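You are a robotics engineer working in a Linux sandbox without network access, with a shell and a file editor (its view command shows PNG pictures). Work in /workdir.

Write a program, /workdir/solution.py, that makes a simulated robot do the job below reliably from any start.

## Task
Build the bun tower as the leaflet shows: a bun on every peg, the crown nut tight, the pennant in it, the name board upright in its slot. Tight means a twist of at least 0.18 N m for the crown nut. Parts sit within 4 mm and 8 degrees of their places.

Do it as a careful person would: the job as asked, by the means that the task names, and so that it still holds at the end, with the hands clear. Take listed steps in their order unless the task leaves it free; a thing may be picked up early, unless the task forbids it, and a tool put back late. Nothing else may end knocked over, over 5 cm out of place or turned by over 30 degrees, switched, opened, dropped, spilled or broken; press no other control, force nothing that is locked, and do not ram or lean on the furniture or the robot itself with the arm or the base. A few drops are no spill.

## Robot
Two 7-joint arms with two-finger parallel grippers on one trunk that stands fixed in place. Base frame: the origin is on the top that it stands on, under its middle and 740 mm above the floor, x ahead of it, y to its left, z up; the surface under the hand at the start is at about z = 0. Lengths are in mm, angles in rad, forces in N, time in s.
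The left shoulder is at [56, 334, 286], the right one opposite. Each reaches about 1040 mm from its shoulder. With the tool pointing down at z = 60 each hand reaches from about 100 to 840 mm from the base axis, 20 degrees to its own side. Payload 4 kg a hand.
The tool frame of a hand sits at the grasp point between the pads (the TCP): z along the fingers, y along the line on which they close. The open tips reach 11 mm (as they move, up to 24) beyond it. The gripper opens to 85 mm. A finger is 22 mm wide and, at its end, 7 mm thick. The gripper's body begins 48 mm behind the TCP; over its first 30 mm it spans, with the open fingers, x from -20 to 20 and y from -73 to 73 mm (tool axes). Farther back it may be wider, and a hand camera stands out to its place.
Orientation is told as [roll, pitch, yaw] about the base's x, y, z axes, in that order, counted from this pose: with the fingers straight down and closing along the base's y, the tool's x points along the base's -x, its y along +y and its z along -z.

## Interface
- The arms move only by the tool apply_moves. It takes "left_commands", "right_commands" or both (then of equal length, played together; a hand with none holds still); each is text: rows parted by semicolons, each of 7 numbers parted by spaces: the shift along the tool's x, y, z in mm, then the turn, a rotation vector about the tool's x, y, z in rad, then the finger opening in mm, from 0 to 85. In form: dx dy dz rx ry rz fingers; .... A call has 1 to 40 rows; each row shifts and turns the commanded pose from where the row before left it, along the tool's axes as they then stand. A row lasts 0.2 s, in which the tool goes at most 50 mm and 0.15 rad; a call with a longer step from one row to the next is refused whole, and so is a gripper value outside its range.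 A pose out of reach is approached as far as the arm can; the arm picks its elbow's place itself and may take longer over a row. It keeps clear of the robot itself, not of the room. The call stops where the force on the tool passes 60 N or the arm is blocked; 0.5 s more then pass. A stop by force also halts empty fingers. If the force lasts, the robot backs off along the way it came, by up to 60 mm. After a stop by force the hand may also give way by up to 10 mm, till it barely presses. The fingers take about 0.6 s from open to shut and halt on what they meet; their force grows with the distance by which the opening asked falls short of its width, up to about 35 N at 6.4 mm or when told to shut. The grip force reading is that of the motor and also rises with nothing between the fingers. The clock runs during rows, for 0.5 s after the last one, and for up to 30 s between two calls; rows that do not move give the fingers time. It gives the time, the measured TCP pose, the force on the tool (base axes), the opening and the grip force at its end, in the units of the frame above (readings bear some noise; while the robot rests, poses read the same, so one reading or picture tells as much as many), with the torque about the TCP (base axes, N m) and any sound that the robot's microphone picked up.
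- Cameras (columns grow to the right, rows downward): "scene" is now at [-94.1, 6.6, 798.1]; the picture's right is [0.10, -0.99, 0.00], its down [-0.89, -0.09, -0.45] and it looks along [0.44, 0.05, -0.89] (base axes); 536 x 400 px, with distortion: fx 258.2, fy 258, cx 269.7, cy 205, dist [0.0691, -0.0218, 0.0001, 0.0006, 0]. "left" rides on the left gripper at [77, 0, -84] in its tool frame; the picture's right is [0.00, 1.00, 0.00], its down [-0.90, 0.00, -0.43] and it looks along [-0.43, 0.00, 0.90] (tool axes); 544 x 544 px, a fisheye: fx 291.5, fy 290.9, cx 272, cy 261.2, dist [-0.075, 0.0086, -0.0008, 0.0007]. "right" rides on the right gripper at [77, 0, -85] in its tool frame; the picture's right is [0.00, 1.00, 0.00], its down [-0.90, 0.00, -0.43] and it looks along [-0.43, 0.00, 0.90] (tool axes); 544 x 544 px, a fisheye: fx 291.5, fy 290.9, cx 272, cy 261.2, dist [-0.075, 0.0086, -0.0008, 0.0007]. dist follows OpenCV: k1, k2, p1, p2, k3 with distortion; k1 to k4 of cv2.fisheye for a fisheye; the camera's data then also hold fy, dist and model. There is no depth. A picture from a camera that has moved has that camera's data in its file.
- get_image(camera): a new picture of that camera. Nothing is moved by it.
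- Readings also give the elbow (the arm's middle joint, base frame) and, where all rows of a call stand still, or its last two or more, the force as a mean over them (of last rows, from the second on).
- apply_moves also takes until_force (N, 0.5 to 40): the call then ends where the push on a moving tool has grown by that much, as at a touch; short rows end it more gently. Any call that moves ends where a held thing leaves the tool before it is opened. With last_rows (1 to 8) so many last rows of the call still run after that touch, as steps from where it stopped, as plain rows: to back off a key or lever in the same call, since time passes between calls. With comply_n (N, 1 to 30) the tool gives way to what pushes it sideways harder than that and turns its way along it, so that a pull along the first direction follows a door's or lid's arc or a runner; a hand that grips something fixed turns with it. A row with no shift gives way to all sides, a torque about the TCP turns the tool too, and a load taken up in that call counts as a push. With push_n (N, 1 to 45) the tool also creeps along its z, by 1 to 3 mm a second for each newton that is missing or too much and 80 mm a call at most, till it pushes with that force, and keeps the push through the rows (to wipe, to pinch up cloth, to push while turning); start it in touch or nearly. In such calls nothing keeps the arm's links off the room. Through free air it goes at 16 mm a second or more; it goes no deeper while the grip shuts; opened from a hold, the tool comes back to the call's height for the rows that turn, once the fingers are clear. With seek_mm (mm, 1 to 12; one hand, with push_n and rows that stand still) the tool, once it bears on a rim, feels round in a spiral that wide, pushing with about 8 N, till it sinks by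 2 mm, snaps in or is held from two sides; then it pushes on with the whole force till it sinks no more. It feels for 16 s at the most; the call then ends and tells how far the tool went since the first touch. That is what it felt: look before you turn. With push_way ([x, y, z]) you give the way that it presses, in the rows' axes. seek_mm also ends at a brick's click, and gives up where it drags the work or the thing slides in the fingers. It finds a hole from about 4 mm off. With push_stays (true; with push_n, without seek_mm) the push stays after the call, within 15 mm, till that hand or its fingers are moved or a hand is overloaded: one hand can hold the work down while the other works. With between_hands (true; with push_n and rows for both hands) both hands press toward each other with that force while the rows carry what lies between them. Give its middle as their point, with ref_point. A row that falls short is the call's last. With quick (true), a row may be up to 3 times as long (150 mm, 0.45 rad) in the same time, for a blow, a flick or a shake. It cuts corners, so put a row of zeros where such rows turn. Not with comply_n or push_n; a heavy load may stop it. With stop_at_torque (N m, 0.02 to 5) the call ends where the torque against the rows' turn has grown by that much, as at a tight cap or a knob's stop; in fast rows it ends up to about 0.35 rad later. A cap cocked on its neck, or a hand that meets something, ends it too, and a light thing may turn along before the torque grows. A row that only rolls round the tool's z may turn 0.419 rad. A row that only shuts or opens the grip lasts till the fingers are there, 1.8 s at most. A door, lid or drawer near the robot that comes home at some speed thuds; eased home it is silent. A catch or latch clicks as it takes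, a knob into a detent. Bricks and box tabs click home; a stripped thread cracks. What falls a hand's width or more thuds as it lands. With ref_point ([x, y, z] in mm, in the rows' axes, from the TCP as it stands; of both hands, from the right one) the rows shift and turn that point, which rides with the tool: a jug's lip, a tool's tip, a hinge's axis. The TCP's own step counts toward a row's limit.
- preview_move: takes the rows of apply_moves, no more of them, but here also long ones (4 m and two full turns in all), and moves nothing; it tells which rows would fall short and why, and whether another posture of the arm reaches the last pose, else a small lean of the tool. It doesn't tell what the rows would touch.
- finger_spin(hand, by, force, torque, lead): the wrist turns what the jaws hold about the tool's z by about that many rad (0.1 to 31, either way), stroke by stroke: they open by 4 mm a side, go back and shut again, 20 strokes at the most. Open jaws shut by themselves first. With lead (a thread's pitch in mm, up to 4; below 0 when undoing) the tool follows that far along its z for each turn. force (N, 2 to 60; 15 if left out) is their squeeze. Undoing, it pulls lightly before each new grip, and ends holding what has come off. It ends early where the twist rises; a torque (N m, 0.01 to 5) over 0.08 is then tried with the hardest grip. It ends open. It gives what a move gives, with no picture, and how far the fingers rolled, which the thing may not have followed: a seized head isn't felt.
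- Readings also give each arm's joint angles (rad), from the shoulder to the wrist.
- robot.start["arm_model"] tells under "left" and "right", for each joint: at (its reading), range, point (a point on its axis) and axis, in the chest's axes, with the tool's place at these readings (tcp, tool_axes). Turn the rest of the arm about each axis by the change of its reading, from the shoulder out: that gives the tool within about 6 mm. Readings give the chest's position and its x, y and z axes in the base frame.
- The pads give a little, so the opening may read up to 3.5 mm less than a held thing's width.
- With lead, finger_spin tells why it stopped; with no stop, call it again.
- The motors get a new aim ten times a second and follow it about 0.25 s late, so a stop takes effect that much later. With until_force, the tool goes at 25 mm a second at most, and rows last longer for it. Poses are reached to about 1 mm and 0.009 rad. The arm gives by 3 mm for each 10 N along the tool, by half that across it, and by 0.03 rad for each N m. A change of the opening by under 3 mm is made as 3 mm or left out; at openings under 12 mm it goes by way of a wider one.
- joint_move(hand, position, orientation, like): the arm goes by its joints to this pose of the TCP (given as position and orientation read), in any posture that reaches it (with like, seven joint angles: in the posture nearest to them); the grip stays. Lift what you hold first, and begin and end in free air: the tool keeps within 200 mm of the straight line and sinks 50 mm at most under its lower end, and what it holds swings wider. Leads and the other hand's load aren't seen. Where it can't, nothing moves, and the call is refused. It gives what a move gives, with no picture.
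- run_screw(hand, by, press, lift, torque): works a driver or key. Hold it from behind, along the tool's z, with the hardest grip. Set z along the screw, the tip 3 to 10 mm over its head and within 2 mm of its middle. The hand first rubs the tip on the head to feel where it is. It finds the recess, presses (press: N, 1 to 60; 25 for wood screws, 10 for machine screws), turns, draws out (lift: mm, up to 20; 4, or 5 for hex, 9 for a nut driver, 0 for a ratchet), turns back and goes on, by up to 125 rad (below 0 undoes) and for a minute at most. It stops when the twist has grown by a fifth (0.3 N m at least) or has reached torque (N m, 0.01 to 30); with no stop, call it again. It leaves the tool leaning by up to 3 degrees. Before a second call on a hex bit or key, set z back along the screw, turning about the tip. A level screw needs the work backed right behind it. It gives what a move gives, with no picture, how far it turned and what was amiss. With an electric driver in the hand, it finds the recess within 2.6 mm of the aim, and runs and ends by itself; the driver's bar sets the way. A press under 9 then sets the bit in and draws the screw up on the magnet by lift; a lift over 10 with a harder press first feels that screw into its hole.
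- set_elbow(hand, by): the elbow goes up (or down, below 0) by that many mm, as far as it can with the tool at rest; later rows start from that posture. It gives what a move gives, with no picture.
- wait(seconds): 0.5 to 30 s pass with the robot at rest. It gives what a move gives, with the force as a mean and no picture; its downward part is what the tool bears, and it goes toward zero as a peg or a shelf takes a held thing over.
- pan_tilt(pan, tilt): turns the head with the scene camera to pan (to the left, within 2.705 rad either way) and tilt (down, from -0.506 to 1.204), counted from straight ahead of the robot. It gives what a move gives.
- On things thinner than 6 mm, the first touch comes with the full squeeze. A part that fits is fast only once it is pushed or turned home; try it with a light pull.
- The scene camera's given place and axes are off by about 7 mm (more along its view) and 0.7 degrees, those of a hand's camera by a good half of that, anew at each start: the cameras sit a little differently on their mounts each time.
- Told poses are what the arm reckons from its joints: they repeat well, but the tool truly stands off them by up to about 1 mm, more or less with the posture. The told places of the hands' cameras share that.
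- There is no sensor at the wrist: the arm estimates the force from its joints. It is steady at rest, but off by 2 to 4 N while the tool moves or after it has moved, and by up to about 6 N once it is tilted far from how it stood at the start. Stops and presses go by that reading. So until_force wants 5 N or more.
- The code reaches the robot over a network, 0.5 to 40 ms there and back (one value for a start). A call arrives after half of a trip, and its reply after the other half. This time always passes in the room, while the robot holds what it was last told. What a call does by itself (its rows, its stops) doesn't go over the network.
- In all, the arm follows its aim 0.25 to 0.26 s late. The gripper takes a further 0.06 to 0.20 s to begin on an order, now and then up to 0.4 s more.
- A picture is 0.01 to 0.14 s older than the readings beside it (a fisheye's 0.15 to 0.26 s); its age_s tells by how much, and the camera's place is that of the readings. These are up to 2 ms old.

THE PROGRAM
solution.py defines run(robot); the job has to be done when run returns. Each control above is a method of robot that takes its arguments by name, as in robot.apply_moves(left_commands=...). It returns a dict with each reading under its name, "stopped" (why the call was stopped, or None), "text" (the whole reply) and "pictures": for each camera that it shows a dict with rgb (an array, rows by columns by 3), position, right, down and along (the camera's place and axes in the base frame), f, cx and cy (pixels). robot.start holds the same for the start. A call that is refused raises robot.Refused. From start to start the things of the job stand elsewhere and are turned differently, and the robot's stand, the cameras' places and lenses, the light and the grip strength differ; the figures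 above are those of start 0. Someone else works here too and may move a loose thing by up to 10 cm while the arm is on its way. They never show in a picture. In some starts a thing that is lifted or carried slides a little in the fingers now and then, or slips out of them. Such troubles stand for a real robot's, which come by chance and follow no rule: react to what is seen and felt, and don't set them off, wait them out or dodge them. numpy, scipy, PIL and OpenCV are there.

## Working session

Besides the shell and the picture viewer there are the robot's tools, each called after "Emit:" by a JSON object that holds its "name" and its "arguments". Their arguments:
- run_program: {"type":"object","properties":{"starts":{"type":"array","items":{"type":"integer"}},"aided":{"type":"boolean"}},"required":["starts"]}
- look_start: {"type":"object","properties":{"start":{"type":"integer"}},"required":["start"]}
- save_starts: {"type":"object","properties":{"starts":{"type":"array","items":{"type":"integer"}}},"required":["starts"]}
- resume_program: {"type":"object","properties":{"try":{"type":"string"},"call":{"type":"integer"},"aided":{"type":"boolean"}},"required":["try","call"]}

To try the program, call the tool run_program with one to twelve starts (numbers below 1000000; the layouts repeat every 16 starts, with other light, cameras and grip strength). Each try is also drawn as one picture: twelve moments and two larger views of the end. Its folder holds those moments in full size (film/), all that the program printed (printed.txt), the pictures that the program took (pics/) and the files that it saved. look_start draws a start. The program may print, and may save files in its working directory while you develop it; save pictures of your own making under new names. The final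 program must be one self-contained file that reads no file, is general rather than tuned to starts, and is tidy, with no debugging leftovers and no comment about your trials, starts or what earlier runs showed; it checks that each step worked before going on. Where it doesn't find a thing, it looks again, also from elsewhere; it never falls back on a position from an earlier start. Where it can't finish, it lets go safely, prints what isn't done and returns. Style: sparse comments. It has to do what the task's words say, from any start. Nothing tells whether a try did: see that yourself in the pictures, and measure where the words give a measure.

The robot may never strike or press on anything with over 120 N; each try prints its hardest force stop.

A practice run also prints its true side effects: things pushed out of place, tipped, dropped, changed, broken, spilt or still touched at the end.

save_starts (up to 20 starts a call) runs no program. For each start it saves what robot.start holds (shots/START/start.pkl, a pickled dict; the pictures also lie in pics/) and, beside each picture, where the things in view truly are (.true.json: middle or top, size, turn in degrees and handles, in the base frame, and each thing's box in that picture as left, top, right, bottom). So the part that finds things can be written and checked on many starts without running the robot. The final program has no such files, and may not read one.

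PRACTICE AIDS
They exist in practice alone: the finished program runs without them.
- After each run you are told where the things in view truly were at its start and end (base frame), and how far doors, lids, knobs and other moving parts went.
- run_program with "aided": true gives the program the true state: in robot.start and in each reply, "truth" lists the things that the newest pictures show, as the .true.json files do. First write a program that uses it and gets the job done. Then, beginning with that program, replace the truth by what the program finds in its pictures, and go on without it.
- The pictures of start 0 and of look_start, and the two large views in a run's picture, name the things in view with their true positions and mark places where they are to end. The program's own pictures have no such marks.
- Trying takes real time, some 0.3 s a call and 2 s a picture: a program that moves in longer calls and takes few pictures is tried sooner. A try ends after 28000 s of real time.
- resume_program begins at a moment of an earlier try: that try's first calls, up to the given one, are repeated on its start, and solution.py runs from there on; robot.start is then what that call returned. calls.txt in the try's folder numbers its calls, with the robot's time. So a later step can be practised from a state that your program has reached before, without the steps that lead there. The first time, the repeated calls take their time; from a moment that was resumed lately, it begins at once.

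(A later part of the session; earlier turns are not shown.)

View /workdir/v/a.png

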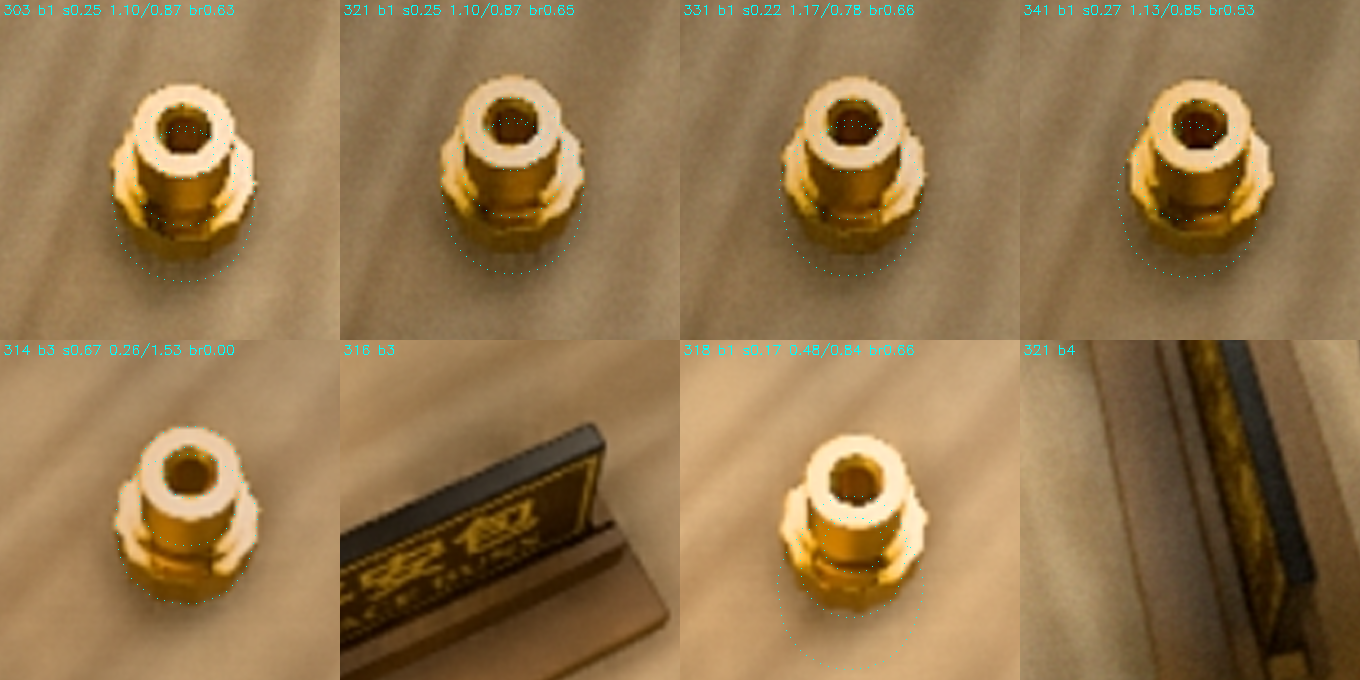

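```bash
cd /workdir && wc -l src/*.py && cat src/p0_head.py src/p1_vision.py src/p2_arm.py
```

```text
   67 src/p0_head.py
  173 src/p1_vision.py
  141 src/p2_arm.py
   65 src/p3_parts.py
  169 src/p4_find.py
  147 src/p5_table.py
  125 src/p6_plan.py
  334 src/p7_job.py
 1221 total
"""Build the bun tower: buns and tiers in the leaflet's order, then crown nut, pennant and name board."""
import contextlib
import itertools
from collections import namedtuple

import cv2
import numpy as np
from scipy import ndimage
from scipy.optimize import least_squares
from scipy.spatial.transform import Rotation

UP = np.array([0.0, 0.0, 1.0])


def unit(v):
    return v / (np.linalg.norm(v, axis=-1, keepdims=True) + 1e-12)


def wrap(angle, period=2 * np.pi):
    return (angle + period / 2) % period - period / 2


def turned(vector):
    return Rotation.from_rotvec(vector).as_matrix()


def heading(angle):
    return np.array([np.cos(angle), np.sin(angle), 0.0])


def bearing(v):
    return np.arctan2(v[..., 1], v[..., 0])


def apart(a, b):
    return np.hypot(a[..., 0] - b[..., 0], a[..., 1] - b[..., 1])


class Pose(namedtuple("Pose", "position rotation")):
    @staticmethod
    def upright(position, yaw=0.0):
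        return Pose(np.array(position, float), turned(UP * yaw))

    @property
    def yaw(self):
        return bearing(self.rotation[:, 0])

    @property
    def tilt(self):
        return np.arccos(np.clip(self.rotation[2, 2], -1, 1))

    def carry(self, points):
        return np.asarray(points, float) @ self.rotation.T + self.position

    def __matmul__(self, other):
        return Pose(self.carry(other.position), self.rotation @ other.rotation)

    def inverse(self):
        return Pose(-self.position @ self.rotation, self.rotation.T)

    def shifted(self, by):
        return Pose(self.position + by, self.rotation)

    def raised(self, by):
        return self.shifted(UP * by)


class View:
    """One picture with its camera; colours are scaled so that the table's wood reads (1, 1, 1)."""

    def __init__(self, picture, mount=np.zeros(6)):
        axes = np.array([picture[k] for k in ("right", "down", "along")], float).T
        self.told = np.array(picture["position"], float), Rotation.from_matrix(axes).as_matrix()
        self.remount(mount)
        self.focal = np.array([picture["f"], picture.get("fy", picture["f"])])
        self.centre = np.array([picture["cx"], picture["cy"]])
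        self.fisheye = picture.get("model") == "fisheye"
        dist = list(picture.get("dist", [0, 0, 0, 0]))
        self.poly = (dist[:4] if self.fisheye else dist[:2])[::-1] + [1.0]
        rgb = cv2.GaussianBlur(np.asarray(picture["rgb"], np.float32), (0, 0), 0.6)
        r, g, b = cv2.split(rgb + 4)
        woody = (r > 70) & (r > 1.08 * g) & (r < 1.5 * g) & (r > 1.45 * b) & (r < 2.3 * b)
        wood = np.median(rgb[woody], axis=0) if woody.sum() > 500 else (185, 152, 110)
        self.colour = rgb / np.float32(wood)
        r, g, b = cv2.split(self.colour)
        self.light = (r + g + b) / 3
        pairs = {"red": (r, g), "gold": (g, b), "green": (g, r), "white": (b, r), "pink": (np.minimum(r, b), g)}
        self.field = {name: 2 * (more - less) / (more + less + 0.2) for name, (more, less) in pairs.items()}
        self.field["light"] = np.log(self.light + 0.15)
        self.field["dark"] = -self.field["light"]
        u, v = np.log((r + 0.03) / (g + 0.03)), np.log((g + 0.03) / (b + 0.03))
        lit = self.light > 0.2
        tests = {"wood": (abs(u) < 0.12) & (u + v > -0.17) & (u + v < 0.35) & (self.light > 0.5),
                 "red": (u - 0.6 * v > 0.2) & (v > -0.5) & lit,
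                 "gold": (v > 0.22) & (abs(u) < 0.4) & lit,
                 "brass": (v > 0.5) & (abs(u) < 0.5) & lit,
                 "green": (u < -0.27) & (v > -0.2) & lit,
                 "white": (v < -0.06) & (u + v < -0.15) & (u > -0.3) & (self.light > 0.55),
                 "pink": (u > 0.4) & (v < -0.5) & lit,
                 "dark": self.light < 0.36}
        self.mask = {name: np.float32(test) for name, test in tests.items()}

    def remount(self, mount):
        position, axes = self.told
        self.position = position + axes @ mount[:3]
        self.axes = axes @ turned(mount[3:] / 1000)

    def project(self, points):
        q = (np.asarray(points, float) - self.position) @ self.axes
        side = np.hypot(q[..., 0], q[..., 1]) + 1e-9
        off = np.minimum(np.arctan2(side, q[..., 2]), 1.5 if self.fisheye else 1.1)
        t = off if self.fisheye else np.tan(off)
        return q[..., :2] * (t * np.polyval(self.poly, t * t) / side)[..., None] * self.focal + self.centre

    def rays(self, pixels):
        x = (np.asarray(pixels, float) - self.centre) / self.focal
        t = d = np.hypot(x[..., 0], x[..., 1]) + 1e-9
        for _ in range(10):
            t = d / np.polyval(self.poly, t * t)
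        off = t if self.fisheye else np.arctan(t)
        return np.concatenate([x * (np.sin(off) / d)[..., None], np.cos(off)[..., None]], -1) @ self.axes.T

    def hit(self, pixels, z):
        rays = self.rays(pixels)
        return self.position + rays * ((z - self.position[2]) / np.minimum(rays[..., 2], -1e-3))[..., None]

    def pixel_size(self, point):
        return np.linalg.norm(point - self.position) / self.focal[0]

    def read(self, image, pixels):
        pixels = np.asarray(pixels, np.float32)
        flat = pixels.reshape(-1, pixels.shape[-2] if pixels.ndim > 1 else 1, 2)
        values = cv2.remap(image, flat, None, cv2.INTER_LINEAR)
        return values.reshape(pixels.shape[:-1] + image.shape[2:])

    def at(self, image, points):
        return self.read(image, self.project(points))

    def share(self, name, points):
        return self.at(self.mask[name], points).mean(axis=-1)


def circle(radius, z, count=72):
    a = np.linspace(0, 2 * np.pi, count, endpoint=False)
    return np.c_[radius * np.cos(a), radius * np.sin(a), np.full(count, float(z))]


def lathe(*profile):
    return np.vstack([circle(radius, z) for radius, z in profile])


def box(*ticks):
    return np.array(list(itertools.product(*ticks)), float)


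def outline(view, points, pose):
    """Evenly spaced points on the silhouette of a convex body, and their outward normals in the picture."""
    world = pose.carry(points)
    sight = unit(world.mean(axis=0) - view.position)
    across = unit(np.cross(view.axes[:, 1], sight))
    q = (world - view.position) @ np.array([across, np.cross(sight, across), sight]).T
    hull = cv2.convexHull(np.float32(q[:, :2] / np.maximum(q[:, 2:], 1) * 1000), returnPoints=False)[:, 0]
    hull = np.append(hull, hull[0])
    run = np.r_[0, np.cumsum(np.linalg.norm(np.diff(view.project(world[hull]), axis=0), axis=1))]
    steps = np.linspace(0, run[-1], int(np.clip(run[-1] / 2.5, 24, 200)), endpoint=False)

    def along(shift):
        return np.stack([np.interp((steps + shift) % run[-1], run, points[hull, k]) for k in range(3)], 1)

    tangent = view.project(pose.carry(along(1.5))) - view.project(pose.carry(along(-1.5)))
    return along(0), unit(tangent[:, ::-1] * (1, -1))


# kind "step": the field is higher inside the silhouette than outside; "line": it peaks on it
Contour = namedtuple("Contour", "points field kind least keep", defaults=("step", 0.1, None))


def find_edges(view, contour, pose, reach):
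    points, normals = outline(view, contour.points, pose)
    if contour.keep:
        kept = contour.keep(points)
        points, normals = points[kept], normals[kept]
    if not len(points):
        return points, normals, np.zeros((0, 2)), np.zeros(0, bool)
    pixels = view.project(pose.carry(points))
    offsets = np.arange(-reach - 4, reach + 4.1, 0.5)
    probes = pixels[:, None] + normals[:, None] * offsets[:, None]
    profile = view.read(view.field[contour.field], probes)
    if contour.kind == "step":
        strength = -6.4 * ndimage.gaussian_filter1d(profile, 1.6, axis=1, order=1)
        change = ndimage.gaussian_filter1d(view.read(view.colour, probes), 1.4, axis=1, order=1)
        sharp = np.linalg.norm(change, axis=2) * (strength > 0)
    else:
        sharp = ndimage.gaussian_filter1d(profile, 1.2, axis=1)
        strength = sharp - np.maximum(np.roll(sharp, 5, axis=1), np.roll(sharp, -5, axis=1))
    if contour.kind == "step" and contour.field != "dark":
        strength *= ndimage.minimum_filter1d(view.read(view.light, probes), 9, axis=1) > 0.13
    best = np.argmax((strength * np.exp(-0.5 * (offsets / (1.2 * reach)) ** 2))[:, 7:-7], axis=1) + 7
    rows = np.arange(len(best))
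    good = strength[rows, best] > contour.least
    for _ in range(3):
        best += np.argmax([sharp[rows, best + k] for k in (-1, 0, 1)], axis=0) - 1
    before, peak, after = (sharp[rows, best + k] for k in (-1, 0, 1))
    shift = offsets[best] + 0.25 * np.clip((before - after) / np.minimum(before - 2 * peak + after, -1e-6), -1, 1)
    return points, normals, pixels + normals * shift[:, None], good


def fit(view, contours, pose, slack=(20, 20, 0, 0, 0, 0), axes=np.eye(3), pivot=0.0, reach=6.0):
    """Pull a body's contours onto the picture; gives its pose and the share of the contours that match.

    slack: how far the body may shift along the axes, and turn about them at its height `pivot`."""
    slack = np.array(slack, float)
    free = np.flatnonzero(slack)

    def placed(x):
        move = np.zeros(6)
        move[free] = x[:-1] * slack[free]
        rotation = turned(axes @ move[3:]) @ pose.rotation
        return Pose(pose.position + axes @ move[:3] + pivot * (pose.rotation - rotation)[:, 2], rotation)

    x = np.zeros(len(free) + 1)
    first = max(reach / view.pixel_size(pose.position), 2.0)
    for span in (first, max(first / 2, 2.0), max(first / 4, 2.0), 2.0):
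        found = [find_edges(view, contour, placed(x), span) for contour in contours]
        points, normals, edges, good = (np.concatenate(part) for part in zip(*found))
        if good.sum() < 6:
            return pose, 0.0

        def misses(x):
            blur = 0.15 * x[-1]
            return ((view.project(placed(x).carry(points)) - edges) * normals).sum(axis=1) + blur

        miss = misses(x)
        slope = np.stack([(misses(x + 1e-3 * step) - miss) * 1e3 for step in np.eye(len(x))], 1)
        step = np.zeros(len(x))
        for scale in np.geomspace(span, max(span / 5, 0.7), 8):
            weight = good / (1 + ((miss + slope @ step) / scale) ** 2) ** 2
            step = -np.linalg.solve(slope.T * weight @ slope + np.eye(len(x)), slope.T * weight @ miss + x)
        x = x + step
    return placed(x), float(np.mean(good & (abs(misses(x)) < 1.0)))


FINGERS_DOWN = np.diag([-1.0, 1.0, -1.0])
UPPER_ARM, FOREARM, WRIST, NEAREST, FARTHEST, MOST_BEND = 420.8, 314.3, 309.5, 262.0, 715.0, 1.97


class Setback(Exception):
    """A step went wrong in a way that is worth a fresh look and another try."""


class Unfinished(Exception):
    """The job cannot be completed."""


def tool_axes(facing, lean=0.0):
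    """Fingers down, the camera on the side `facing`, the wrist leaning to that side by `lean`."""
    out = heading(facing)
    x, z = np.cos(lean) * out - np.sin(lean) * UP, -np.sin(lean) * out - np.cos(lean) * UP
    return np.array([x, np.cross(z, x), z]).T


def rotation_vector(rotation):
    return Rotation.from_matrix(rotation).as_rotvec()


def finger_tip(gap):
    return np.interp(gap, (0, 22, 44, 68, 85), (23.7, 24, 21.8, 16.7, 10.6))


def hand_shape(gap):
    """Spheres (x, y, z, radius) in the tool's frame that cover the hand, its camera and the wrist."""
    tip, half = finger_tip(gap), gap / 2
    finger = [(x, half + 3.5, tip - back, 3.6) for x in (-7.5, 0, 7.5) for back in (3.5, 14, 25)]
    for side in (-1, 1):
        finger += [(5 * side, half + 11, tip - 38, 9), (10 * side, half + 22, tip - 52, 10),
                   (10 * side, half / 2 + 14, -60, 10), (5 * side, 55, -72, 15)]
    body = [(0, 0, -95, 38), (0, 0, -130, 40), (77, 0, -84, 24), (55, 0, -115, 24)]
    return np.vstack([finger, np.multiply(finger, (1, -1, 1, 1)), body, box([0], [0], range(-175, -320, -45), [48])])


class Arm:
    def __init__(self, robot, name):
        self.robot, self.name = robot, name
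        self.inward = 1 if name == "right" else -1
        self.shoulder = np.array([60.0, -330.0 * self.inward, 286.0])
        self.mount, self.marks = np.zeros(6), []
        self.opening = 85.0
        self.read(robot.start)
        self.aim = self.pose

    def read(self, reply):
        self.reply = reply
        rotation = Rotation.from_euler("xyz", reply[self.name + "_orientation"]).as_matrix() @ FINGERS_DOWN
        self.pose = Pose(np.array(reply[self.name + "_position"], float), rotation)
        self.gap = reply[self.name + "_finger_gap"]
        self.force = np.array(reply[self.name + "_force"], float)

    def polar(self, pose):
        """The wrist's azimuth and distance from the shoulder's axis, and the hand's turn against that azimuth."""
        wrist = pose.position - WRIST * pose.rotation[:, 2] - self.shoulder
        return bearing(wrist), np.hypot(*wrist[:2]), wrap(bearing(pose.rotation[:, 0]) - bearing(wrist))

    def spare_reach(self, pose):
        wrist = pose.position - WRIST * pose.rotation[:, 2] - self.shoulder
        stretch, radius, azimuth = np.linalg.norm(wrist), np.hypot(*wrist[:2]), bearing(wrist)
        crook = np.arccos(np.clip((FOREARM ** 2 + stretch ** 2 - UPPER_ARM ** 2) / (2 * FOREARM * stretch), -1, 1))
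        slope = np.arctan2(wrist[2], radius) - crook
        bend = np.arccos((np.cos(slope) * heading(azimuth) + np.sin(slope) * UP) @ pose.rotation[:, 2])
        return min(stretch - NEAREST, FARTHEST - stretch, radius - 150, 250 * (MOST_BEND - bend), 200 * (2.2 - abs(azimuth)))

    def station(self, azimuth, radius, turn, z):
        azimuth, turn = azimuth * self.inward, turn * self.inward
        position = self.shoulder + radius * heading(azimuth)
        return Pose(np.array([*position[:2], z]), tool_axes(azimuth + turn))

    def rows(self, poses, step):
        rows, (position, rotation) = [], self.aim
        for pose in poses:
            shift, turn = pose.position - position, rotation_vector(rotation.T @ pose.rotation)
            count = int(np.ceil(max(np.linalg.norm(shift) / step, np.linalg.norm(turn) / 0.145, 1e-6)))
            for _ in range(count):
                rows.append((*(shift @ rotation / count), *(turn / count)))
                rotation = rotation @ turned(turn / count)
            position = pose.position
        return rows

    def text(self, rows):
        return ";".join(" ".join(f"{value:.5f}" for value in (*row, self.opening)) for row in rows)

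    def move(self, *poses, step=45.0, rest=0, **options):
        """Go through the poses in straight lines; False if the arm was stopped or fell short."""
        rows = self.rows(poses, step) + [(0,) * 6] * rest
        for first in range(0, len(rows), 40):
            self.read(self.robot.apply_moves(**{self.name + "_commands": self.text(rows[first:first + 40])}, **options))
            if self.reply["stopped"] or "out of reach" in self.reply["text"]:
                self.aim = self.pose
                return False
        self.aim = poses[-1] if poses else self.aim
        if "push_n" in options or np.linalg.norm(self.pose.position - self.aim.position) > 3.5:
            self.aim = self.pose
        return True

    def fingers(self, opening):
        self.opening = opening
        self.move(rest=2)

    def path(self, goal, height):
        """Up to `height`, round the shoulder without winding the wrist past its stop, and down to the goal."""
        ends = []
        for pose in (self.aim, goal):
            azimuth, radius, turn = self.polar(pose)
            tilt = rotation_vector(tool_axes(azimuth + turn).T @ pose.rotation)
            ends.append(np.array([azimuth, radius, turn, *tilt]))
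        wound = self.inward * self.reply[self.name + "_joint angles"][6]
        ends[0][2] = wound + wrap(ends[0][2] - wound)
        nearest = ends[0][2] + wrap(ends[1][2] - ends[0][2])
        ends[1][2] = nearest if abs(nearest) < 3.3 else ends[1][2]
        change = ends[1] - ends[0]
        sweep = abs(change[0] + change[2]) + np.linalg.norm(change[3:])
        count = int(max(sweep / 0.14, np.hypot(change[0] * max(ends[0][1], ends[1][1]), change[1]) / 43)) + 1
        poses = []
        for azimuth, radius, turn, *tilt in np.linspace(*ends, count + 1):
            rotation = tool_axes(azimuth + turn) @ turned(tilt)
            place = (self.shoulder + radius * heading(azimuth) + WRIST * rotation[:, 2]) * (1, 1, 0) + height * UP
            drawn_in = (Pose(place - by * heading(azimuth), rotation) for by in np.arange(0, radius - 300, 5))
            poses.append(next((pose for pose in drawn_in if self.spare_reach(pose) > -3), Pose(place, rotation)))
        return poses + [goal]

    def picture(self):
        return View(self.robot.get_image(camera=self.name)["pictures"][self.name], self.mount)

    def calibrate(self, view, seen):
        for thing, pose in seen:
            if thing.kind.turns > 2:
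                point = pose.position + UP * thing.kind.contours[0].points[:, 2].max()
                blur = np.hypot(0.4, 0.3 * view.pixel_size(point))
                self.marks.append((thing.serial, *view.told, (point - view.position) @ view.axes, point[2], blur))
        if self.marks:
            self.mount = mount_error(self.marks)
```

```bash
cd /workdir && cat src/p3_parts.py src/p4_find.py
```

```text
# A part's own frame has its origin in the middle of its underside and z up.
# body: upright cylinders (x, y, radius, top). entry: how far it slides onto its seat.
# turns: how many headings are alike, of the FACINGS that are tried.
Kind = namedtuple("Kind", "name contours body grips opening entry turns")
# The pads meet the part at `height`, `depth` from their ends, and stay above `floor`.
Grip = namedtuple("Grip", "lean height width depth floor")
Deck = namedtuple("Deck", "kind colour radius seat face pegs circle first")
Seat = namedtuple("Seat", "kind deck pose peg", defaults=(None,))
FACINGS = 24


def grips(leans, *shape):
    return [Grip(lean, *shape) for lean in leans]


def peg_places(count, radius):
    return circle(radius, 0, count)


def disc_body(radius, face, sleeve, count, pegs):
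    return [(0, 0, radius, face), (0, 0, 11, sleeve)] + [(x, y, 3, face + 12) for x, y, _ in peg_places(count, pegs)]


STAMP_HEIGHT = 28.8
STAMP = Contour(circle(11.5, STAMP_HEIGHT), "red", least=0.08)
BUN = Kind("bun", [Contour(circle(10.75, STAMP_HEIGHT), "red", "line", 0.08)], [(0, 0, 22.5, 20), (0, 0, 16, 31)],
           grips((0, 0.25, -0.25, 0.45, -0.45, 0.6), 9, 44.3, 5, 2.8), 62, 12, FACINGS)
BASE = Kind("base", [Contour(lathe((92, 0), (92, 23), (91, 24)), "red")],
            disc_body(93, 24, 70, 5, 64.5) + [(0, 0, 4, 184)] + [(-105, y, 10, 22) for y in range(-32, 33, 16)],
            [], 0, 0, 1)
WIDE = Kind("wide tier", [Contour(lathe((76, 0), (76, 6)), "gold")], disc_body(76, 6, 52, 4, 52),
            grips((0.45, -0.45, 0.6), 39, 22, 12, 15), 48, 114, 4)
SMALL = Kind("small tier", [Contour(lathe((64, 0), (64, 6)), "green")], disc_body(64, 6, 52, 3, 40),
             grips((0, 0.25, -0.25, 0.45, -0.45), 39, 22, 12, 15), 48, 62, 3)
NUT_TOP = [Contour(circle(5, 32), "dark"), Contour(lathe((9, 20), (9, 32)), "gold", keep=lambda p: p[:, 2] > 31.9)]
NUT = Kind("crown nut", NUT_TOP + [Contour(lathe((13.6, 0), (13.6, 12)), "gold", keep=lambda p: p[:, 2] < 0.1)],
           [(0, 0, 14.5, 32)], grips((0,), 8, 26.8, 5, 3) + grips((0.3, -0.3, 0.5, 0.65), 25, 18, 7, 16),
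           50, 4, FACINGS)
FLAG = np.array([(2.8, 0, 26), (2.8, 0, 54), (46, 0, 40)])
KNOB = lathe((3, 55), (6.5, 59), (6.5, 68), (4.3, 72))
PENNANT = Kind("pennant", [Contour(FLAG, "pink", least=0.2), Contour(KNOB, "gold")],
               [(0, 0, 7, 72), (18, 0, 6, 49), (38, 0, 8, 44)], grips((0, 0.25, -0.25), 63.5, 12.9, 8, 55), 36, 18, 1)
BOARD_EDGE = Contour(box((-2, 2), (-35, 35), (0, 44)), "dark", least=0.2, keep=lambda p: p[:, 2] > 18)
BOARD = Kind("name board", [Contour(box([-2], (-33.5, 33.5), (12.7, 42)), "light", "line", 0.05)],
             [(0, y, 8, 44) for y in range(-27, 28, 18)], grips((0.2, 0.1, 0.35, 0, 0.5), 34, 70, 9, 19), 85, 16, 2)
SLOT = Contour(box((-112.5, -97.5), (-39.3, 39.3), (0, 22)), "red", keep=lambda p: p[:, 0] < -98)

DECKS = [Deck(BASE, "red", 92, 0, 24, 5, 64.5, 0), Deck(WIDE, "gold", 76, 70, 6, 4, 52, np.pi / 4),
         Deck(SMALL, "green", 64, 122, 6, 3, 40, 0)]
NUT_LOOSE, NUT_TIGHT, PENNANT_IN_RACK, BOARD_IN_RACK = 180.0, 174.0, 7.0, 6.0


def leaflet():
    """The seats in the order of building, each in the frame of a deck whose x points to its first peg."""
    for level, deck in enumerate(DECKS):
        if level:
            below = DECKS[level - 1]
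            yield Seat(deck.kind, level - 1, Pose.upright(UP * (deck.seat - below.seat), deck.first - below.first))
        for peg, place in enumerate(peg_places(deck.pegs, deck.circle)):
            yield Seat(BUN, level, Pose.upright(place + UP * deck.face), peg)
    yield Seat(NUT, 2, Pose.upright(UP * (NUT_LOOSE - DECKS[2].seat)))
    yield Seat(PENNANT, 2, Pose.upright(UP * (NUT_TIGHT + 14 - DECKS[2].seat), -np.pi / 2))
    yield Seat(BOARD, 0, Pose.upright((-105, 0, 6)))


Sighting = namedtuple("Sighting", "kind pose score")
SLIDE_AND_TURN = (8, 8, 0, 0, 0, 0.15)


def top_view(view, z, cell):
    """A grid of places at height z under the camera, and where each of them is in the picture."""
    half = min(1.3 * (view.position[2] - z) + 60, 500)
    ticks = np.arange(-half, half, cell)
    grid = np.stack(np.meshgrid(view.position[0] + ticks, view.position[1] + ticks, z, indexing="ij"), -1)[:, :, 0]
    return grid, view.project(grid)


def ring_mean(image, inner, outer, cell):
    ticks = cell * np.arange(-(outer // cell) - 1, outer // cell + 2)
    radius = np.hypot(*np.meshgrid(ticks, ticks))
    kernel = np.clip(0.5 + np.minimum(radius - (inner or -cell), outer - radius) / cell, 0, 1)
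    return cv2.filter2D(image, -1, np.float32(kernel / kernel.sum()))


def peaks(score, grid, least, spacing, most=30):
    """The best local maxima of a score, as places on the table."""
    size = 2 * int(spacing / (grid[1, 0, 0] - grid[0, 0, 0])) + 1
    found = (score > least) & (score == ndimage.maximum_filter(score, size))
    places = []
    for place in grid[found][np.argsort(-score[found])][:300] * (1, 1, 0):
        if len(places) < most and all(apart(place, other) > spacing for other in places):
            places.append(place)
    return places


def blobs(view, colour, z, inside, outside, least, cell, most=30):
    grid, pixels = top_view(view, z, cell)
    image = view.read(view.mask[colour], pixels)
    score = ring_mean(image, *inside, cell) - ring_mean(image, *outside, cell)
    return peaks(score, grid, least, inside[1] + 8, most)


def best_match(view, probes, place, spread=0, cell=3, yaws=np.linspace(-np.pi, np.pi, 48, endpoint=False)):
    """The upright pose near a place at which probes (colour, weight, points) score highest."""
    ticks = np.arange(-spread, spread + 1, cell)
    places = place + box(ticks, ticks, [0])
    rotations = Rotation.from_rotvec(np.outer(yaws, UP)).as_matrix()
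    score = sum(weight * view.share(colour, places[:, None, None] + points @ rotations.transpose(0, 2, 1))
                for colour, weight, points in probes)
    which, yaw = np.unravel_index(np.argmax(score), score.shape)
    return Pose(places[which], rotations[yaw]), score.max()


def find_buns(view):
    grid, pixels = top_view(view, STAMP_HEIGHT, 1.5)
    red, white = view.read(view.field["red"], pixels), view.read(view.mask["white"], pixels)
    score = (ring_mean(red, 0, 11.5, 1.5) - ring_mean(red, 13, 16, 1.5)) * (ring_mean(white, 13, 17, 1.5) > 0.55)
    for place in peaks(score, grid, 0.06, 20, 60):
        if (view.share("white", circle(17, 22) + place) > 0.65 and view.share("white", circle(34, 12) + place) < 0.32
                and 0.02 < view.share("red", lathe((3, 30), (7, 30), (10.7, 29)) + place) < 0.8):
            contours = BUN.contours if view.pixel_size(place) < 0.9 else [STAMP]
            pose, share = fit(view, contours, Pose.upright(place), (3, 3, 0, 0, 0, 0), reach=2)
            if share > 0.5:
                yield Sighting(BUN, pose, share)


def peg_yaw(view, deck, pose, span, taken=()):
    """Turn a deck's pose by up to `span` so that its bare pegs lie on those in the picture."""
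    turns = np.arange(-span, span, 0.006)
    angles = turns[:, None] + [2 * np.pi * peg / deck.pegs for peg in range(deck.pegs) if peg not in taken]
    feet = deck.circle * np.stack([np.cos(angles), np.sin(angles), 0 * angles], -1)
    middle = pose.carry(feet[:, :, None] + np.outer(deck.face + np.array([2.5, 6, 9.5]), UP))
    aside = unit(np.cross(middle - view.position, pose.rotation[:, 2]))
    left, *peg, right = (view.at(view.colour, middle + aside * by) for by in (-5.5, -2, 0, 2, 5.5))

    def unlike(a, b):
        return np.linalg.norm(a - b, axis=-1) / (np.linalg.norm(a + b, axis=-1) + 0.3)

    ridge = np.mean([np.minimum(unlike(part, left), unlike(part, right)) for part in peg], axis=0)
    flanks = [view.at(view.mask[deck.colour], middle + aside * by) for by in (-6, 6)]
    likely = np.minimum(*flanks) * (1 - view.at(view.mask["white"], middle))
    score = (likely * np.clip(ridge - 0.7 * unlike(left, right), 0, 0.15)).mean(axis=2).sum(axis=1)
    score = ndimage.gaussian_filter1d(score, 3)
    top = np.clip(score - 0.6 * score.max(), 0, None) * (abs(turns - turns[np.argmax(score)]) < 5 / deck.circle)
    if score.max() < 0.025:
        return None
    return pose @ Pose.upright((0, 0, 0), np.average(turns, weights=top))


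def find_discs(view, deck, lift=0.0):
    rims = (15, deck.radius - 6), (deck.radius + 12, deck.radius + 26)
    for place in blobs(view, deck.colour, lift + deck.face, *rims, 0.4, 4, 2):
        pose, share = fit(view, deck.kind.contours, Pose.upright(place + UP * lift), reach=12)
        if share > 0.45:
            yield pose, share


def find_tier(view, deck):
    for pose, share in find_discs(view, deck):
        pose = peg_yaw(view, deck, pose, np.pi / deck.pegs + 0.1)
        if pose:
            yield Sighting(deck.kind, pose, share)


def find_base(view):
    probes = [("red", 1, box((-110, -100), np.linspace(-36, 36, 9), [21])),
              ("red", -1, box((-110, -100), (-58, -50, 50, 58), [10])), ("red", -1, box([-128], (-30, 0, 30), [0]))]
    for pose, share in find_discs(view, DECKS[0]):
        pose, score = best_match(view, probes, pose.position, yaws=np.linspace(-np.pi, np.pi, 180))
        pose = peg_yaw(view, DECKS[0], pose, 0.15)
        if pose and score > 0.45:
            yield Sighting(BASE, pose, share * score)


def find_nuts(view):
    for place in blobs(view, "brass", 14, (0, 11), (25, 35), 0.5, 2, 6):
        pose, share = fit(view, NUT.contours, Pose.upright(place), (6, 6, 0, 0, 0, 0), reach=4)
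        bore, top = (view.at(view.light, pose.carry(circle(*ring, 12))).mean() for ring in ((1.5, 31), (7, 32)))
        if share > 0.5 and bore < 0.6 * top and view.share("brass", pose.carry(circle(7, 32))) > 0.5:
            yield Sighting(NUT, pose, share)


def find_pennants(view, z=PENNANT_IN_RACK):
    cloth = np.array([(8, 0, 34), (8, 0, 40), (8, 0, 46), (16, 0, 36), (16, 0, 44), (24, 0, 40), (32, 0, 40)])
    probes = [("pink", 1, cloth), ("brass", 1, circle(3, 65, 6)), ("brass", -0.5, circle(13, 65, 8))]
    for place in blobs(view, "pink", z + 40, (0, 10), (35, 45), 0.08, 2, 2):
        pose, score = best_match(view, probes, place + UP * z, 27)
        if score > 1.0:
            pose, share = fit(view, PENNANT.contours, pose, SLIDE_AND_TURN, reach=4)
            if share > 0.4:
                yield Sighting(PENNANT, pose, share)


def find_boards(view, z=BOARD_IN_RACK):
    along = np.linspace(-31, 31, 7)
    lettering = box([-2], np.linspace(-24, 24, 17), np.linspace(22, 37, 6))
    probes = [("dark", 1, box([0], along, (41, 44))), ("dark", 0.5, box([0], along, (22, 30))),
              ("dark", -1, box([0], (-41, 41), (36, 44))), ("dark", -0.5, box([0], along, [56])),
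              ("gold", 0.5, lettering[::5])]
    for place in blobs(view, "dark", z + 30, (0, 30), (65, 85), 0.05, 3):
        if view.share("wood", circle(60, 0) + place) > 0.3 and view.share("gold", circle(12, z + 30) + place) > 0.1:
            facing_away = bearing(place - view.position) + np.linspace(-np.pi / 2, np.pi / 2, 36)
            pose, score = best_match(view, probes, place + UP * z, 18, yaws=facing_away)
            pose, share = fit(view, [BOARD_EDGE], pose, SLIDE_AND_TURN, reach=4)
            if view.pixel_size(pose.position) < 0.8:
                lowered = Pose(view.hit(view.project(pose.position + 30 * UP), 30) - 30 * UP, pose.rotation)
                pose, share = max((fit(view, BOARD.contours, guess, SLIDE_AND_TURN, reach=2.5)
                                   for guess in (pose, lowered)), key=lambda fitted: fitted[1])
            gold, light = (view.at(image, pose.carry(lettering)).mean() for image in (view.field["gold"], view.light))
            if score > 1.0 and share > 0.6 and gold > 0.6 and light < 0.38:
                yield Sighting(BOARD, pose, share)


def sightings(view):
    return itertools.chain(find_buns(view), find_base(view), find_tier(view, DECKS[1]), find_tier(view, DECKS[2]),
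                           find_nuts(view), find_pennants(view), find_boards(view))


def mount_error(marks):
    """How a hand's camera really sits, from the rays along which it saw things that stayed put."""
    which, place, axes, ray, z, blur = map(np.array, zip(*marks))
    which = np.unique(which, return_inverse=True)[1]

    def misses(mount):
        origin = place + axes @ mount[:3]
        way = np.einsum("nij,nj->ni", axes, ray @ turned(mount[3:] / 1000).T)
        seen = (origin + way * ((z - origin[:, 2]) / way[:, 2])[:, None])[:, :2]
        mean = np.stack([np.bincount(which, c / blur ** 2) / np.bincount(which, blur ** -2) for c in seen.T], 1)
        return np.r_[((seen - mean[which]) / blur[:, None]).ravel(), mount / (5, 5, 10, 8, 8, 8)]

    rough = least_squares(misses, np.zeros(6), loss="soft_l1", f_scale=3).x
    return least_squares(misses, rough, loss="cauchy", f_scale=2).x
```

```bash
cd /workdir && cat src/p5_table.py src/p6_plan.py
```

```text
class Thing:
    serials = itertools.count()

    def __init__(self, kind, pose):
        self.kind, self.pose, self.serial = kind, pose, next(self.serials)
        self.view, self.coarseness, self.votes, self.inspected = None, np.inf, 0.0, False

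    def update(self, view, pose, score):
        size = view.pixel_size(pose.position)
        moved = apart(pose.position, self.pose.position) > 3 + 5 * size
        if moved or size < max(1.2 * self.coarseness, 0.9):
            self.pose, self.coarseness = pose, size
        self.view, self.votes = view, self.votes + score / max(size, 0.8)


def cylinders(kind, pose):
    body = np.array(kind.body, float)
    tops = pose.carry(body[:, [0, 1, 3]])
    return np.c_[tops[:, :2], body[:, 2], tops[:, 2]]


def distance_to(points, posts):
    side = apart(points[..., None, :], posts) - posts[:, 2]
    over = points[..., None, 2] - posts[:, 3]
    distance = np.hypot(np.maximum(side, 0), np.maximum(over, 0)) + np.minimum(np.maximum(side, over), 0)
    return distance.min(axis=-1, initial=500.0)


class Table:
    """The loose parts, the tower as far as it is built, and the space that has been seen to be free."""
    CELL = 10.0
    VOXELS = np.float32(np.mgrid[-300:850:CELL, -1250:950:CELL, CELL:300:CELL]).transpose(1, 2, 3, 0)
    AHEAD = np.array([heading(angle) for angle in np.linspace(-0.9, 0.9, 19)])

    def __init__(self):
        self.free = np.zeros(self.VOXELS.shape[:3], bool)
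        self.doubts = np.zeros(self.VOXELS.shape[:3], int)
        self.far_edge = self.room = None
        self.things, self.decks, self.built = [], [], []

    def carve(self, view, seen=()):
        """Whatever lies on a line of sight to bare wood or to a known thing is free."""
        clear = cv2.medianBlur(np.uint8(view.mask["wood"]), 3)
        for thing, pose in seen:
            for x, y, radius, top in cylinders(thing.kind, pose):
                hull = view.project(lathe((radius + 7, 0), (radius + 7, top + 3)) + (x, y, 0))
                cv2.fillConvexPoly(clear, cv2.convexHull(np.int32(hull)), 1)
        clear = cv2.erode(clear, np.ones((5, 5), np.uint8), borderValue=0)
        lit = cv2.erode(cv2.medianBlur(np.uint8(1 - view.mask["dark"]), 7), np.ones((9, 9), np.uint8), borderValue=0)
        open_question = ~self.free
        points = self.VOXELS[open_question]
        pixels = view.project(points).T[::-1]
        below = points[:, 2] < view.position[2] - 0.4 * apart(points, view.position)
        self.free[open_question] = below & (ndimage.map_coordinates(clear, pixels, order=0) > 0)
        self.doubts[open_question] += below & (ndimage.map_coordinates(lit, pixels, order=0) > 0)
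        top = self.VOXELS[:, :, 0][ndimage.binary_opening(self.free[:, :, 0], iterations=2)]
        self.far_edge, self.room = (top @ self.AHEAD.T).max(axis=0, initial=0.0), None

    def solid(self):
        """Voxels that were in sight more than once, never proved free, and stand on others like them."""
        solid = ~self.free & (self.doubts > 1)
        for z in range(1, solid.shape[2]):
            overhang = (np.ones((1, 1)), np.ones((3, 3)), None)[z % 3]
            solid[:, :, z] &= ndimage.binary_dilation(solid[:, :, z - 1], overhang)
        return solid

    def take_in(self, view):
        """Update everything from the picture of an empty hand; gives the things seen, with their poses in it."""
        self.things = [thing for thing in self.things if not self.is_gone(view, thing)]
        if self.decks:
            self.follow_tower(view)
        seen = []
        for kind, pose, score in sightings(view):
            if self.decks and (kind is BASE or self.hidden_by_tower(view, pose.position + 20 * UP)):
                continue
            near = [t for t in self.things if t.kind is kind and apart(t.pose.position, pose.position) < 30]
            if not near:
                near = [Thing(kind, pose)]
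                self.things += near
            near[0].update(view, pose, score)
            seen.append((near[0], pose))
        self.carve(view, seen)
        return seen

    @staticmethod
    def is_gone(view, thing):
        *_, radius, top = thing.kind.body[0]
        probes = thing.pose.carry(circle(0.4 * radius, 0.85 * top))
        return thing.kind.turns > 2 and view.pixel_size(probes[0]) < 1.6 and view.share("wood", probes) > 0.85

    def hidden_by_tower(self, view, point):
        return distance_to(np.linspace(point, view.position, 60), self.tower(rod=False)).min() < 0

    def candidates(self, kind):
        things = [thing for thing in self.things if thing.kind is kind]
        most = max((thing.votes for thing in things), default=0)
        if kind is not BUN:
            return sorted(things, key=lambda thing: -thing.votes)[:1]
        return sorted(things, key=lambda t: (t.votes < 0.1 * most, apart(t.pose.position, self.decks[0].position)))

    def place_of(self, seat):
        return self.decks[seat.deck] @ seat.pose

    def tower(self, rod=True):
        if not self.decks:
            return np.zeros((0, 4))
        posts = np.vstack([cylinders(BASE, self.decks[0])] + [cylinders(s.kind, self.place_of(s)) for s in self.built])
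        return posts if rod else posts[posts[:, 2] > 10]

    def follow_tower(self, view, level=-1):
        """Measure a deck anew and move the whole tower with it; False if it does not show well enough."""
        level %= len(self.decks)
        deck, before = DECKS[level], self.decks[level]
        size = view.pixel_size(before.position)
        pose, share = fit(view, deck.kind.contours, before, (6, 6, 0, 0, 0, 0), reach=5)
        if share < 0.3:
            found = [pose for pose, _ in find_discs(view, deck, deck.seat) if apart(pose.position, before.position) < 130]
            if not found:
                return False
            pose = Pose(found[0].position, before.rotation)
        shift = pose.position - before.position
        if size < 1.0 or np.linalg.norm(shift) > 3 + 5 * size:
            self.decks = [other.shifted(shift) for other in self.decks]
            taken = [seat.peg for seat in self.built if seat.deck == level and seat.kind is BUN]
            if len(taken) < deck.pegs:
                self.decks[level] = peg_yaw(view, deck, pose, 0.2, taken) or pose
        return True

    def follow_slot(self, view):
        pose, share = fit(view, [SLOT], self.decks[0], (1.5, 1.5, 0, 0, 0, 0.05), reach=4)
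        if share > 0.4:
            self.decks[0] = pose

    def clearance(self, shape, poses, ignore=None, floor=0.0):
        """How far a shape of spheres stays from everything, at each of the poses."""
        if self.room is None:
            self.room = ndimage.distance_transform_edt(~self.solid(), sampling=self.CELL)
        points = np.array([pose.carry(shape[:, :3]) for pose in poses])
        posts = np.vstack([self.tower()] + [cylinders(t.kind, t.pose) for t in self.things if t is not ignore])
        posts = posts[(posts[:, 3] > floor + 1) & (apart(posts[:, None], points[:, 0]).min(axis=1) < 300)]
        cells = np.moveaxis((points - self.VOXELS[0, 0, 0]) / self.CELL, -1, 0)
        unknown = ndimage.map_coordinates(self.room, cells, order=1, mode="nearest")
        unknown = np.where(points[..., 2] < 300, unknown, np.inf)
        wall = (self.far_edge - points @ self.AHEAD.T).min(axis=-1) + 15
        return (np.minimum.reduce([distance_to(points, posts), unknown, wall]) - shape[:, 3]).min(axis=1)


Pick = namedtuple("Pick", "effort thing arm grip facing")
HOVER, LOOK_UNDER, LIFT = 70.0, 45.0, 60.0
RELAY = 12.0  # the effort of setting a part down on the way and taking it anew


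def headings(count):
    return np.arange(count) * 2 * np.pi / count


def backed(pose, by):
    return pose.shifted(-by * pose.rotation[:, 2])


def grasp(part, grip, facing):
    """The tool's pose for a grip on an upright part."""
    rotation, tip = tool_axes(facing, grip.lean), finger_tip(grip.width)
    offset = UP * grip.height - rotation[:, 2] * (tip - grip.depth)
    lowest = offset[2] - tip * np.cos(grip.lean) - 11 * abs(np.sin(grip.lean))
    return Pose(part.position + offset + UP * max(grip.floor - lowest, 0), rotation)


def part_shape(kind):
    """Small spheres that fill a part's outline."""
    grid = box(*2 * [range(-84, 85, 14)], (4, 18, 32, 46))
    return np.c_[grid, np.full(len(grid), 6)][distance_to(grid, np.array(kind.body, float)) < 2]


class Planner:
    def __init__(self, table, arms):
        self.table, self.arms, self.failures = table, arms, []

    def effort(self, arm, shape, poses, **options):
        """How awkward it is to go through the poses; infinite if they cannot be used."""
        spare = min(arm.spare_reach(pose) for pose in poses)
        room = self.table.clearance(shape, poses, **options).min() if spare > 0 else 0
        if room < 1:
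            return np.inf
        turn = abs(arm.polar(poses[0])[2])
        failed = sum(who is arm and np.linalg.norm(where.position - poses[0].position) < 130
                     and np.linalg.norm(rotation_vector(where.rotation.T @ poses[0].rotation)) < 0.5
                     for who, where in self.failures)
        return 12 / (room + 2) + 0.15 * turn + 5 * max(turn - 2.5, 0) + max(1 - spare / 50, 0) ** 2 + 3 * failed

    def picking(self, arm, thing, tool):
        poses = [tool, backed(tool, HOVER / 2), backed(tool, HOVER), tool.raised(LIFT)]
        return self.effort(arm, hand_shape(thing.kind.opening), poses, ignore=thing, floor=thing.pose.position[2])

    def seating(self, arm, seat, tool):
        kind = seat.kind
        if kind is NUT and (tool.rotation[2, 2] > -0.98 or abs(arm.polar(tool)[2]) > 1.6):
            return np.inf
        poses = [tool, backed(tool, HOVER / 2), backed(tool, HOVER), tool.raised(kind.entry / 2),
                 tool.raised(kind.entry + LOOK_UNDER)]
        return self.effort(arm, hand_shape(kind.opening), poses, floor=self.table.place_of(seat).position[2])

    def pick(self, thing, seat):
        """The easiest way to take a thing so that it can be seated; failing that, to take it at all."""
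        kind, target = thing.kind, self.table.place_of(seat)
        period, options = FACINGS // kind.turns, []
        for arm, (rank, grip) in itertools.product(self.arms, enumerate(kind.grips)):
            if 0.3 * rank > min((option.effort for option in options), default=np.inf) - 1.5:
                continue
            turns = range(0, FACINGS, FACINGS // 2 if kind is BOARD else 1)
            facings = headings(FACINGS)
            picks = {k: self.picking(arm, thing, grasp(thing.pose, grip, thing.pose.yaw + facings[k])) for k in turns}
            if min(picks.values()) < np.inf:
                seats = {k: self.seating(arm, seat, grasp(target, grip, target.yaw + facings[k])) for k in turns}
                for k in turns:
                    seated = min(seats[j] for j in turns if (j - k) % period == 0)
                    effort = picks[k] + min(seated, np.inf if kind is PENNANT else RELAY) + 0.3 * rank
                    options.append(Pick(effort, thing, arm, grip, thing.pose.yaw + facings[k]))
        return min((option for option in options if option.effort < np.inf), key=lambda o: o.effort, default=None)

    def turn_to_seat(self, load, seat):
        """Which of its equal headings a held part is best seated in."""
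        tools = {turn: load.tool_for(self.table.place_of(seat), turn) for turn in headings(seat.kind.turns)}
        efforts = {turn: self.seating(load.arm, seat, tool) for turn, tool in tools.items()}
        best = min(efforts, key=efforts.get)
        return best if efforts[best] < RELAY else None

    def spare_place(self, load, seat):
        """A tool pose that sets a held part down on bare table, from where it can be taken to its seat."""
        arm, kind, radius = load.arm, load.kind, load.kind.body[0][2]
        bare = ndimage.binary_erosion(self.table.free[:, :, 0], iterations=int(radius / self.table.CELL) + 3)
        spots = self.table.VOXELS[::3, ::3, 0][bare[::3, ::3]] * (1, 1, 0)
        ball = np.array([(0, 0, 10, radius + 30)])
        spots = spots[self.table.clearance(ball, [Pose.upright(spot) for spot in spots]) > 0]
        strain = sum(np.maximum(abs(apart(spots, other.shoulder) - 450) - 100, 0) for other in self.arms)
        options = []
        for spot in spots[np.argsort(strain + 0.4 * apart(spots, arm.pose.position))][:120:3]:
            things = [Thing(kind, Pose.upright(spot, turn)) for turn in headings(12)]
            efforts = [self.picking(arm, thing, load.tool_for(thing.pose)) for thing in things]
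            for k in np.argsort(efforts)[:12 if kind is BOARD else 1]:
                onward = efforts[k] < np.inf and self.pick(things[k], seat)
                if onward and onward.effort < RELAY:
                    options.append((efforts[k] + onward.effort, load.tool_for(things[k].pose)))
            if len(options) > 8:
                break
        return min(options, key=lambda option: option[0])[1] if options else None

    def viewpoint(self, arms, place, distance, facing):
        """An arm and a pose from which its camera looks at a place, from about the side `facing`."""
        options = []
        for arm, aside, lean in itertools.product(arms, (0, 0.5, -0.5), (0, 0.3, -0.3, 0.55)):
            pose = backed(Pose(place, tool_axes(facing + aside, lean)), distance)
            options.append((self.effort(arm, hand_shape(85), [pose]) + abs(aside) + 2 * abs(lean), arm, pose))
        effort, arm, pose = min(options, key=lambda option: option[0])
        return (arm, pose) if effort < 6 else None

    def route(self, arm, shape, goal):
        """The lowest path to the goal that keeps well clear of everything."""
        routes = []
        lowest = max(arm.aim.position[2], goal.position[2])
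        for height in np.arange(lowest, max(lowest + 1, 420), 25):
            poses = arm.path(goal, height)
            ends = [Pose(position, pose.rotation) for pose, other in ((poses[0], arm.aim), (poses[-2], goal))
                    for position in np.linspace(pose.position, other.position, 8, endpoint=False)]
            across, vertical = (self.table.clearance(shape, part) for part in (poses[:-1], ends))
            lack = max(24 - across.min(), 0) + 3 * max(-vertical.min(), 0)
            routes.append((lack + 0.01 * height, poses))
            if not lack:
                break
        return min(routes, key=lambda route: route[0])[1]
```

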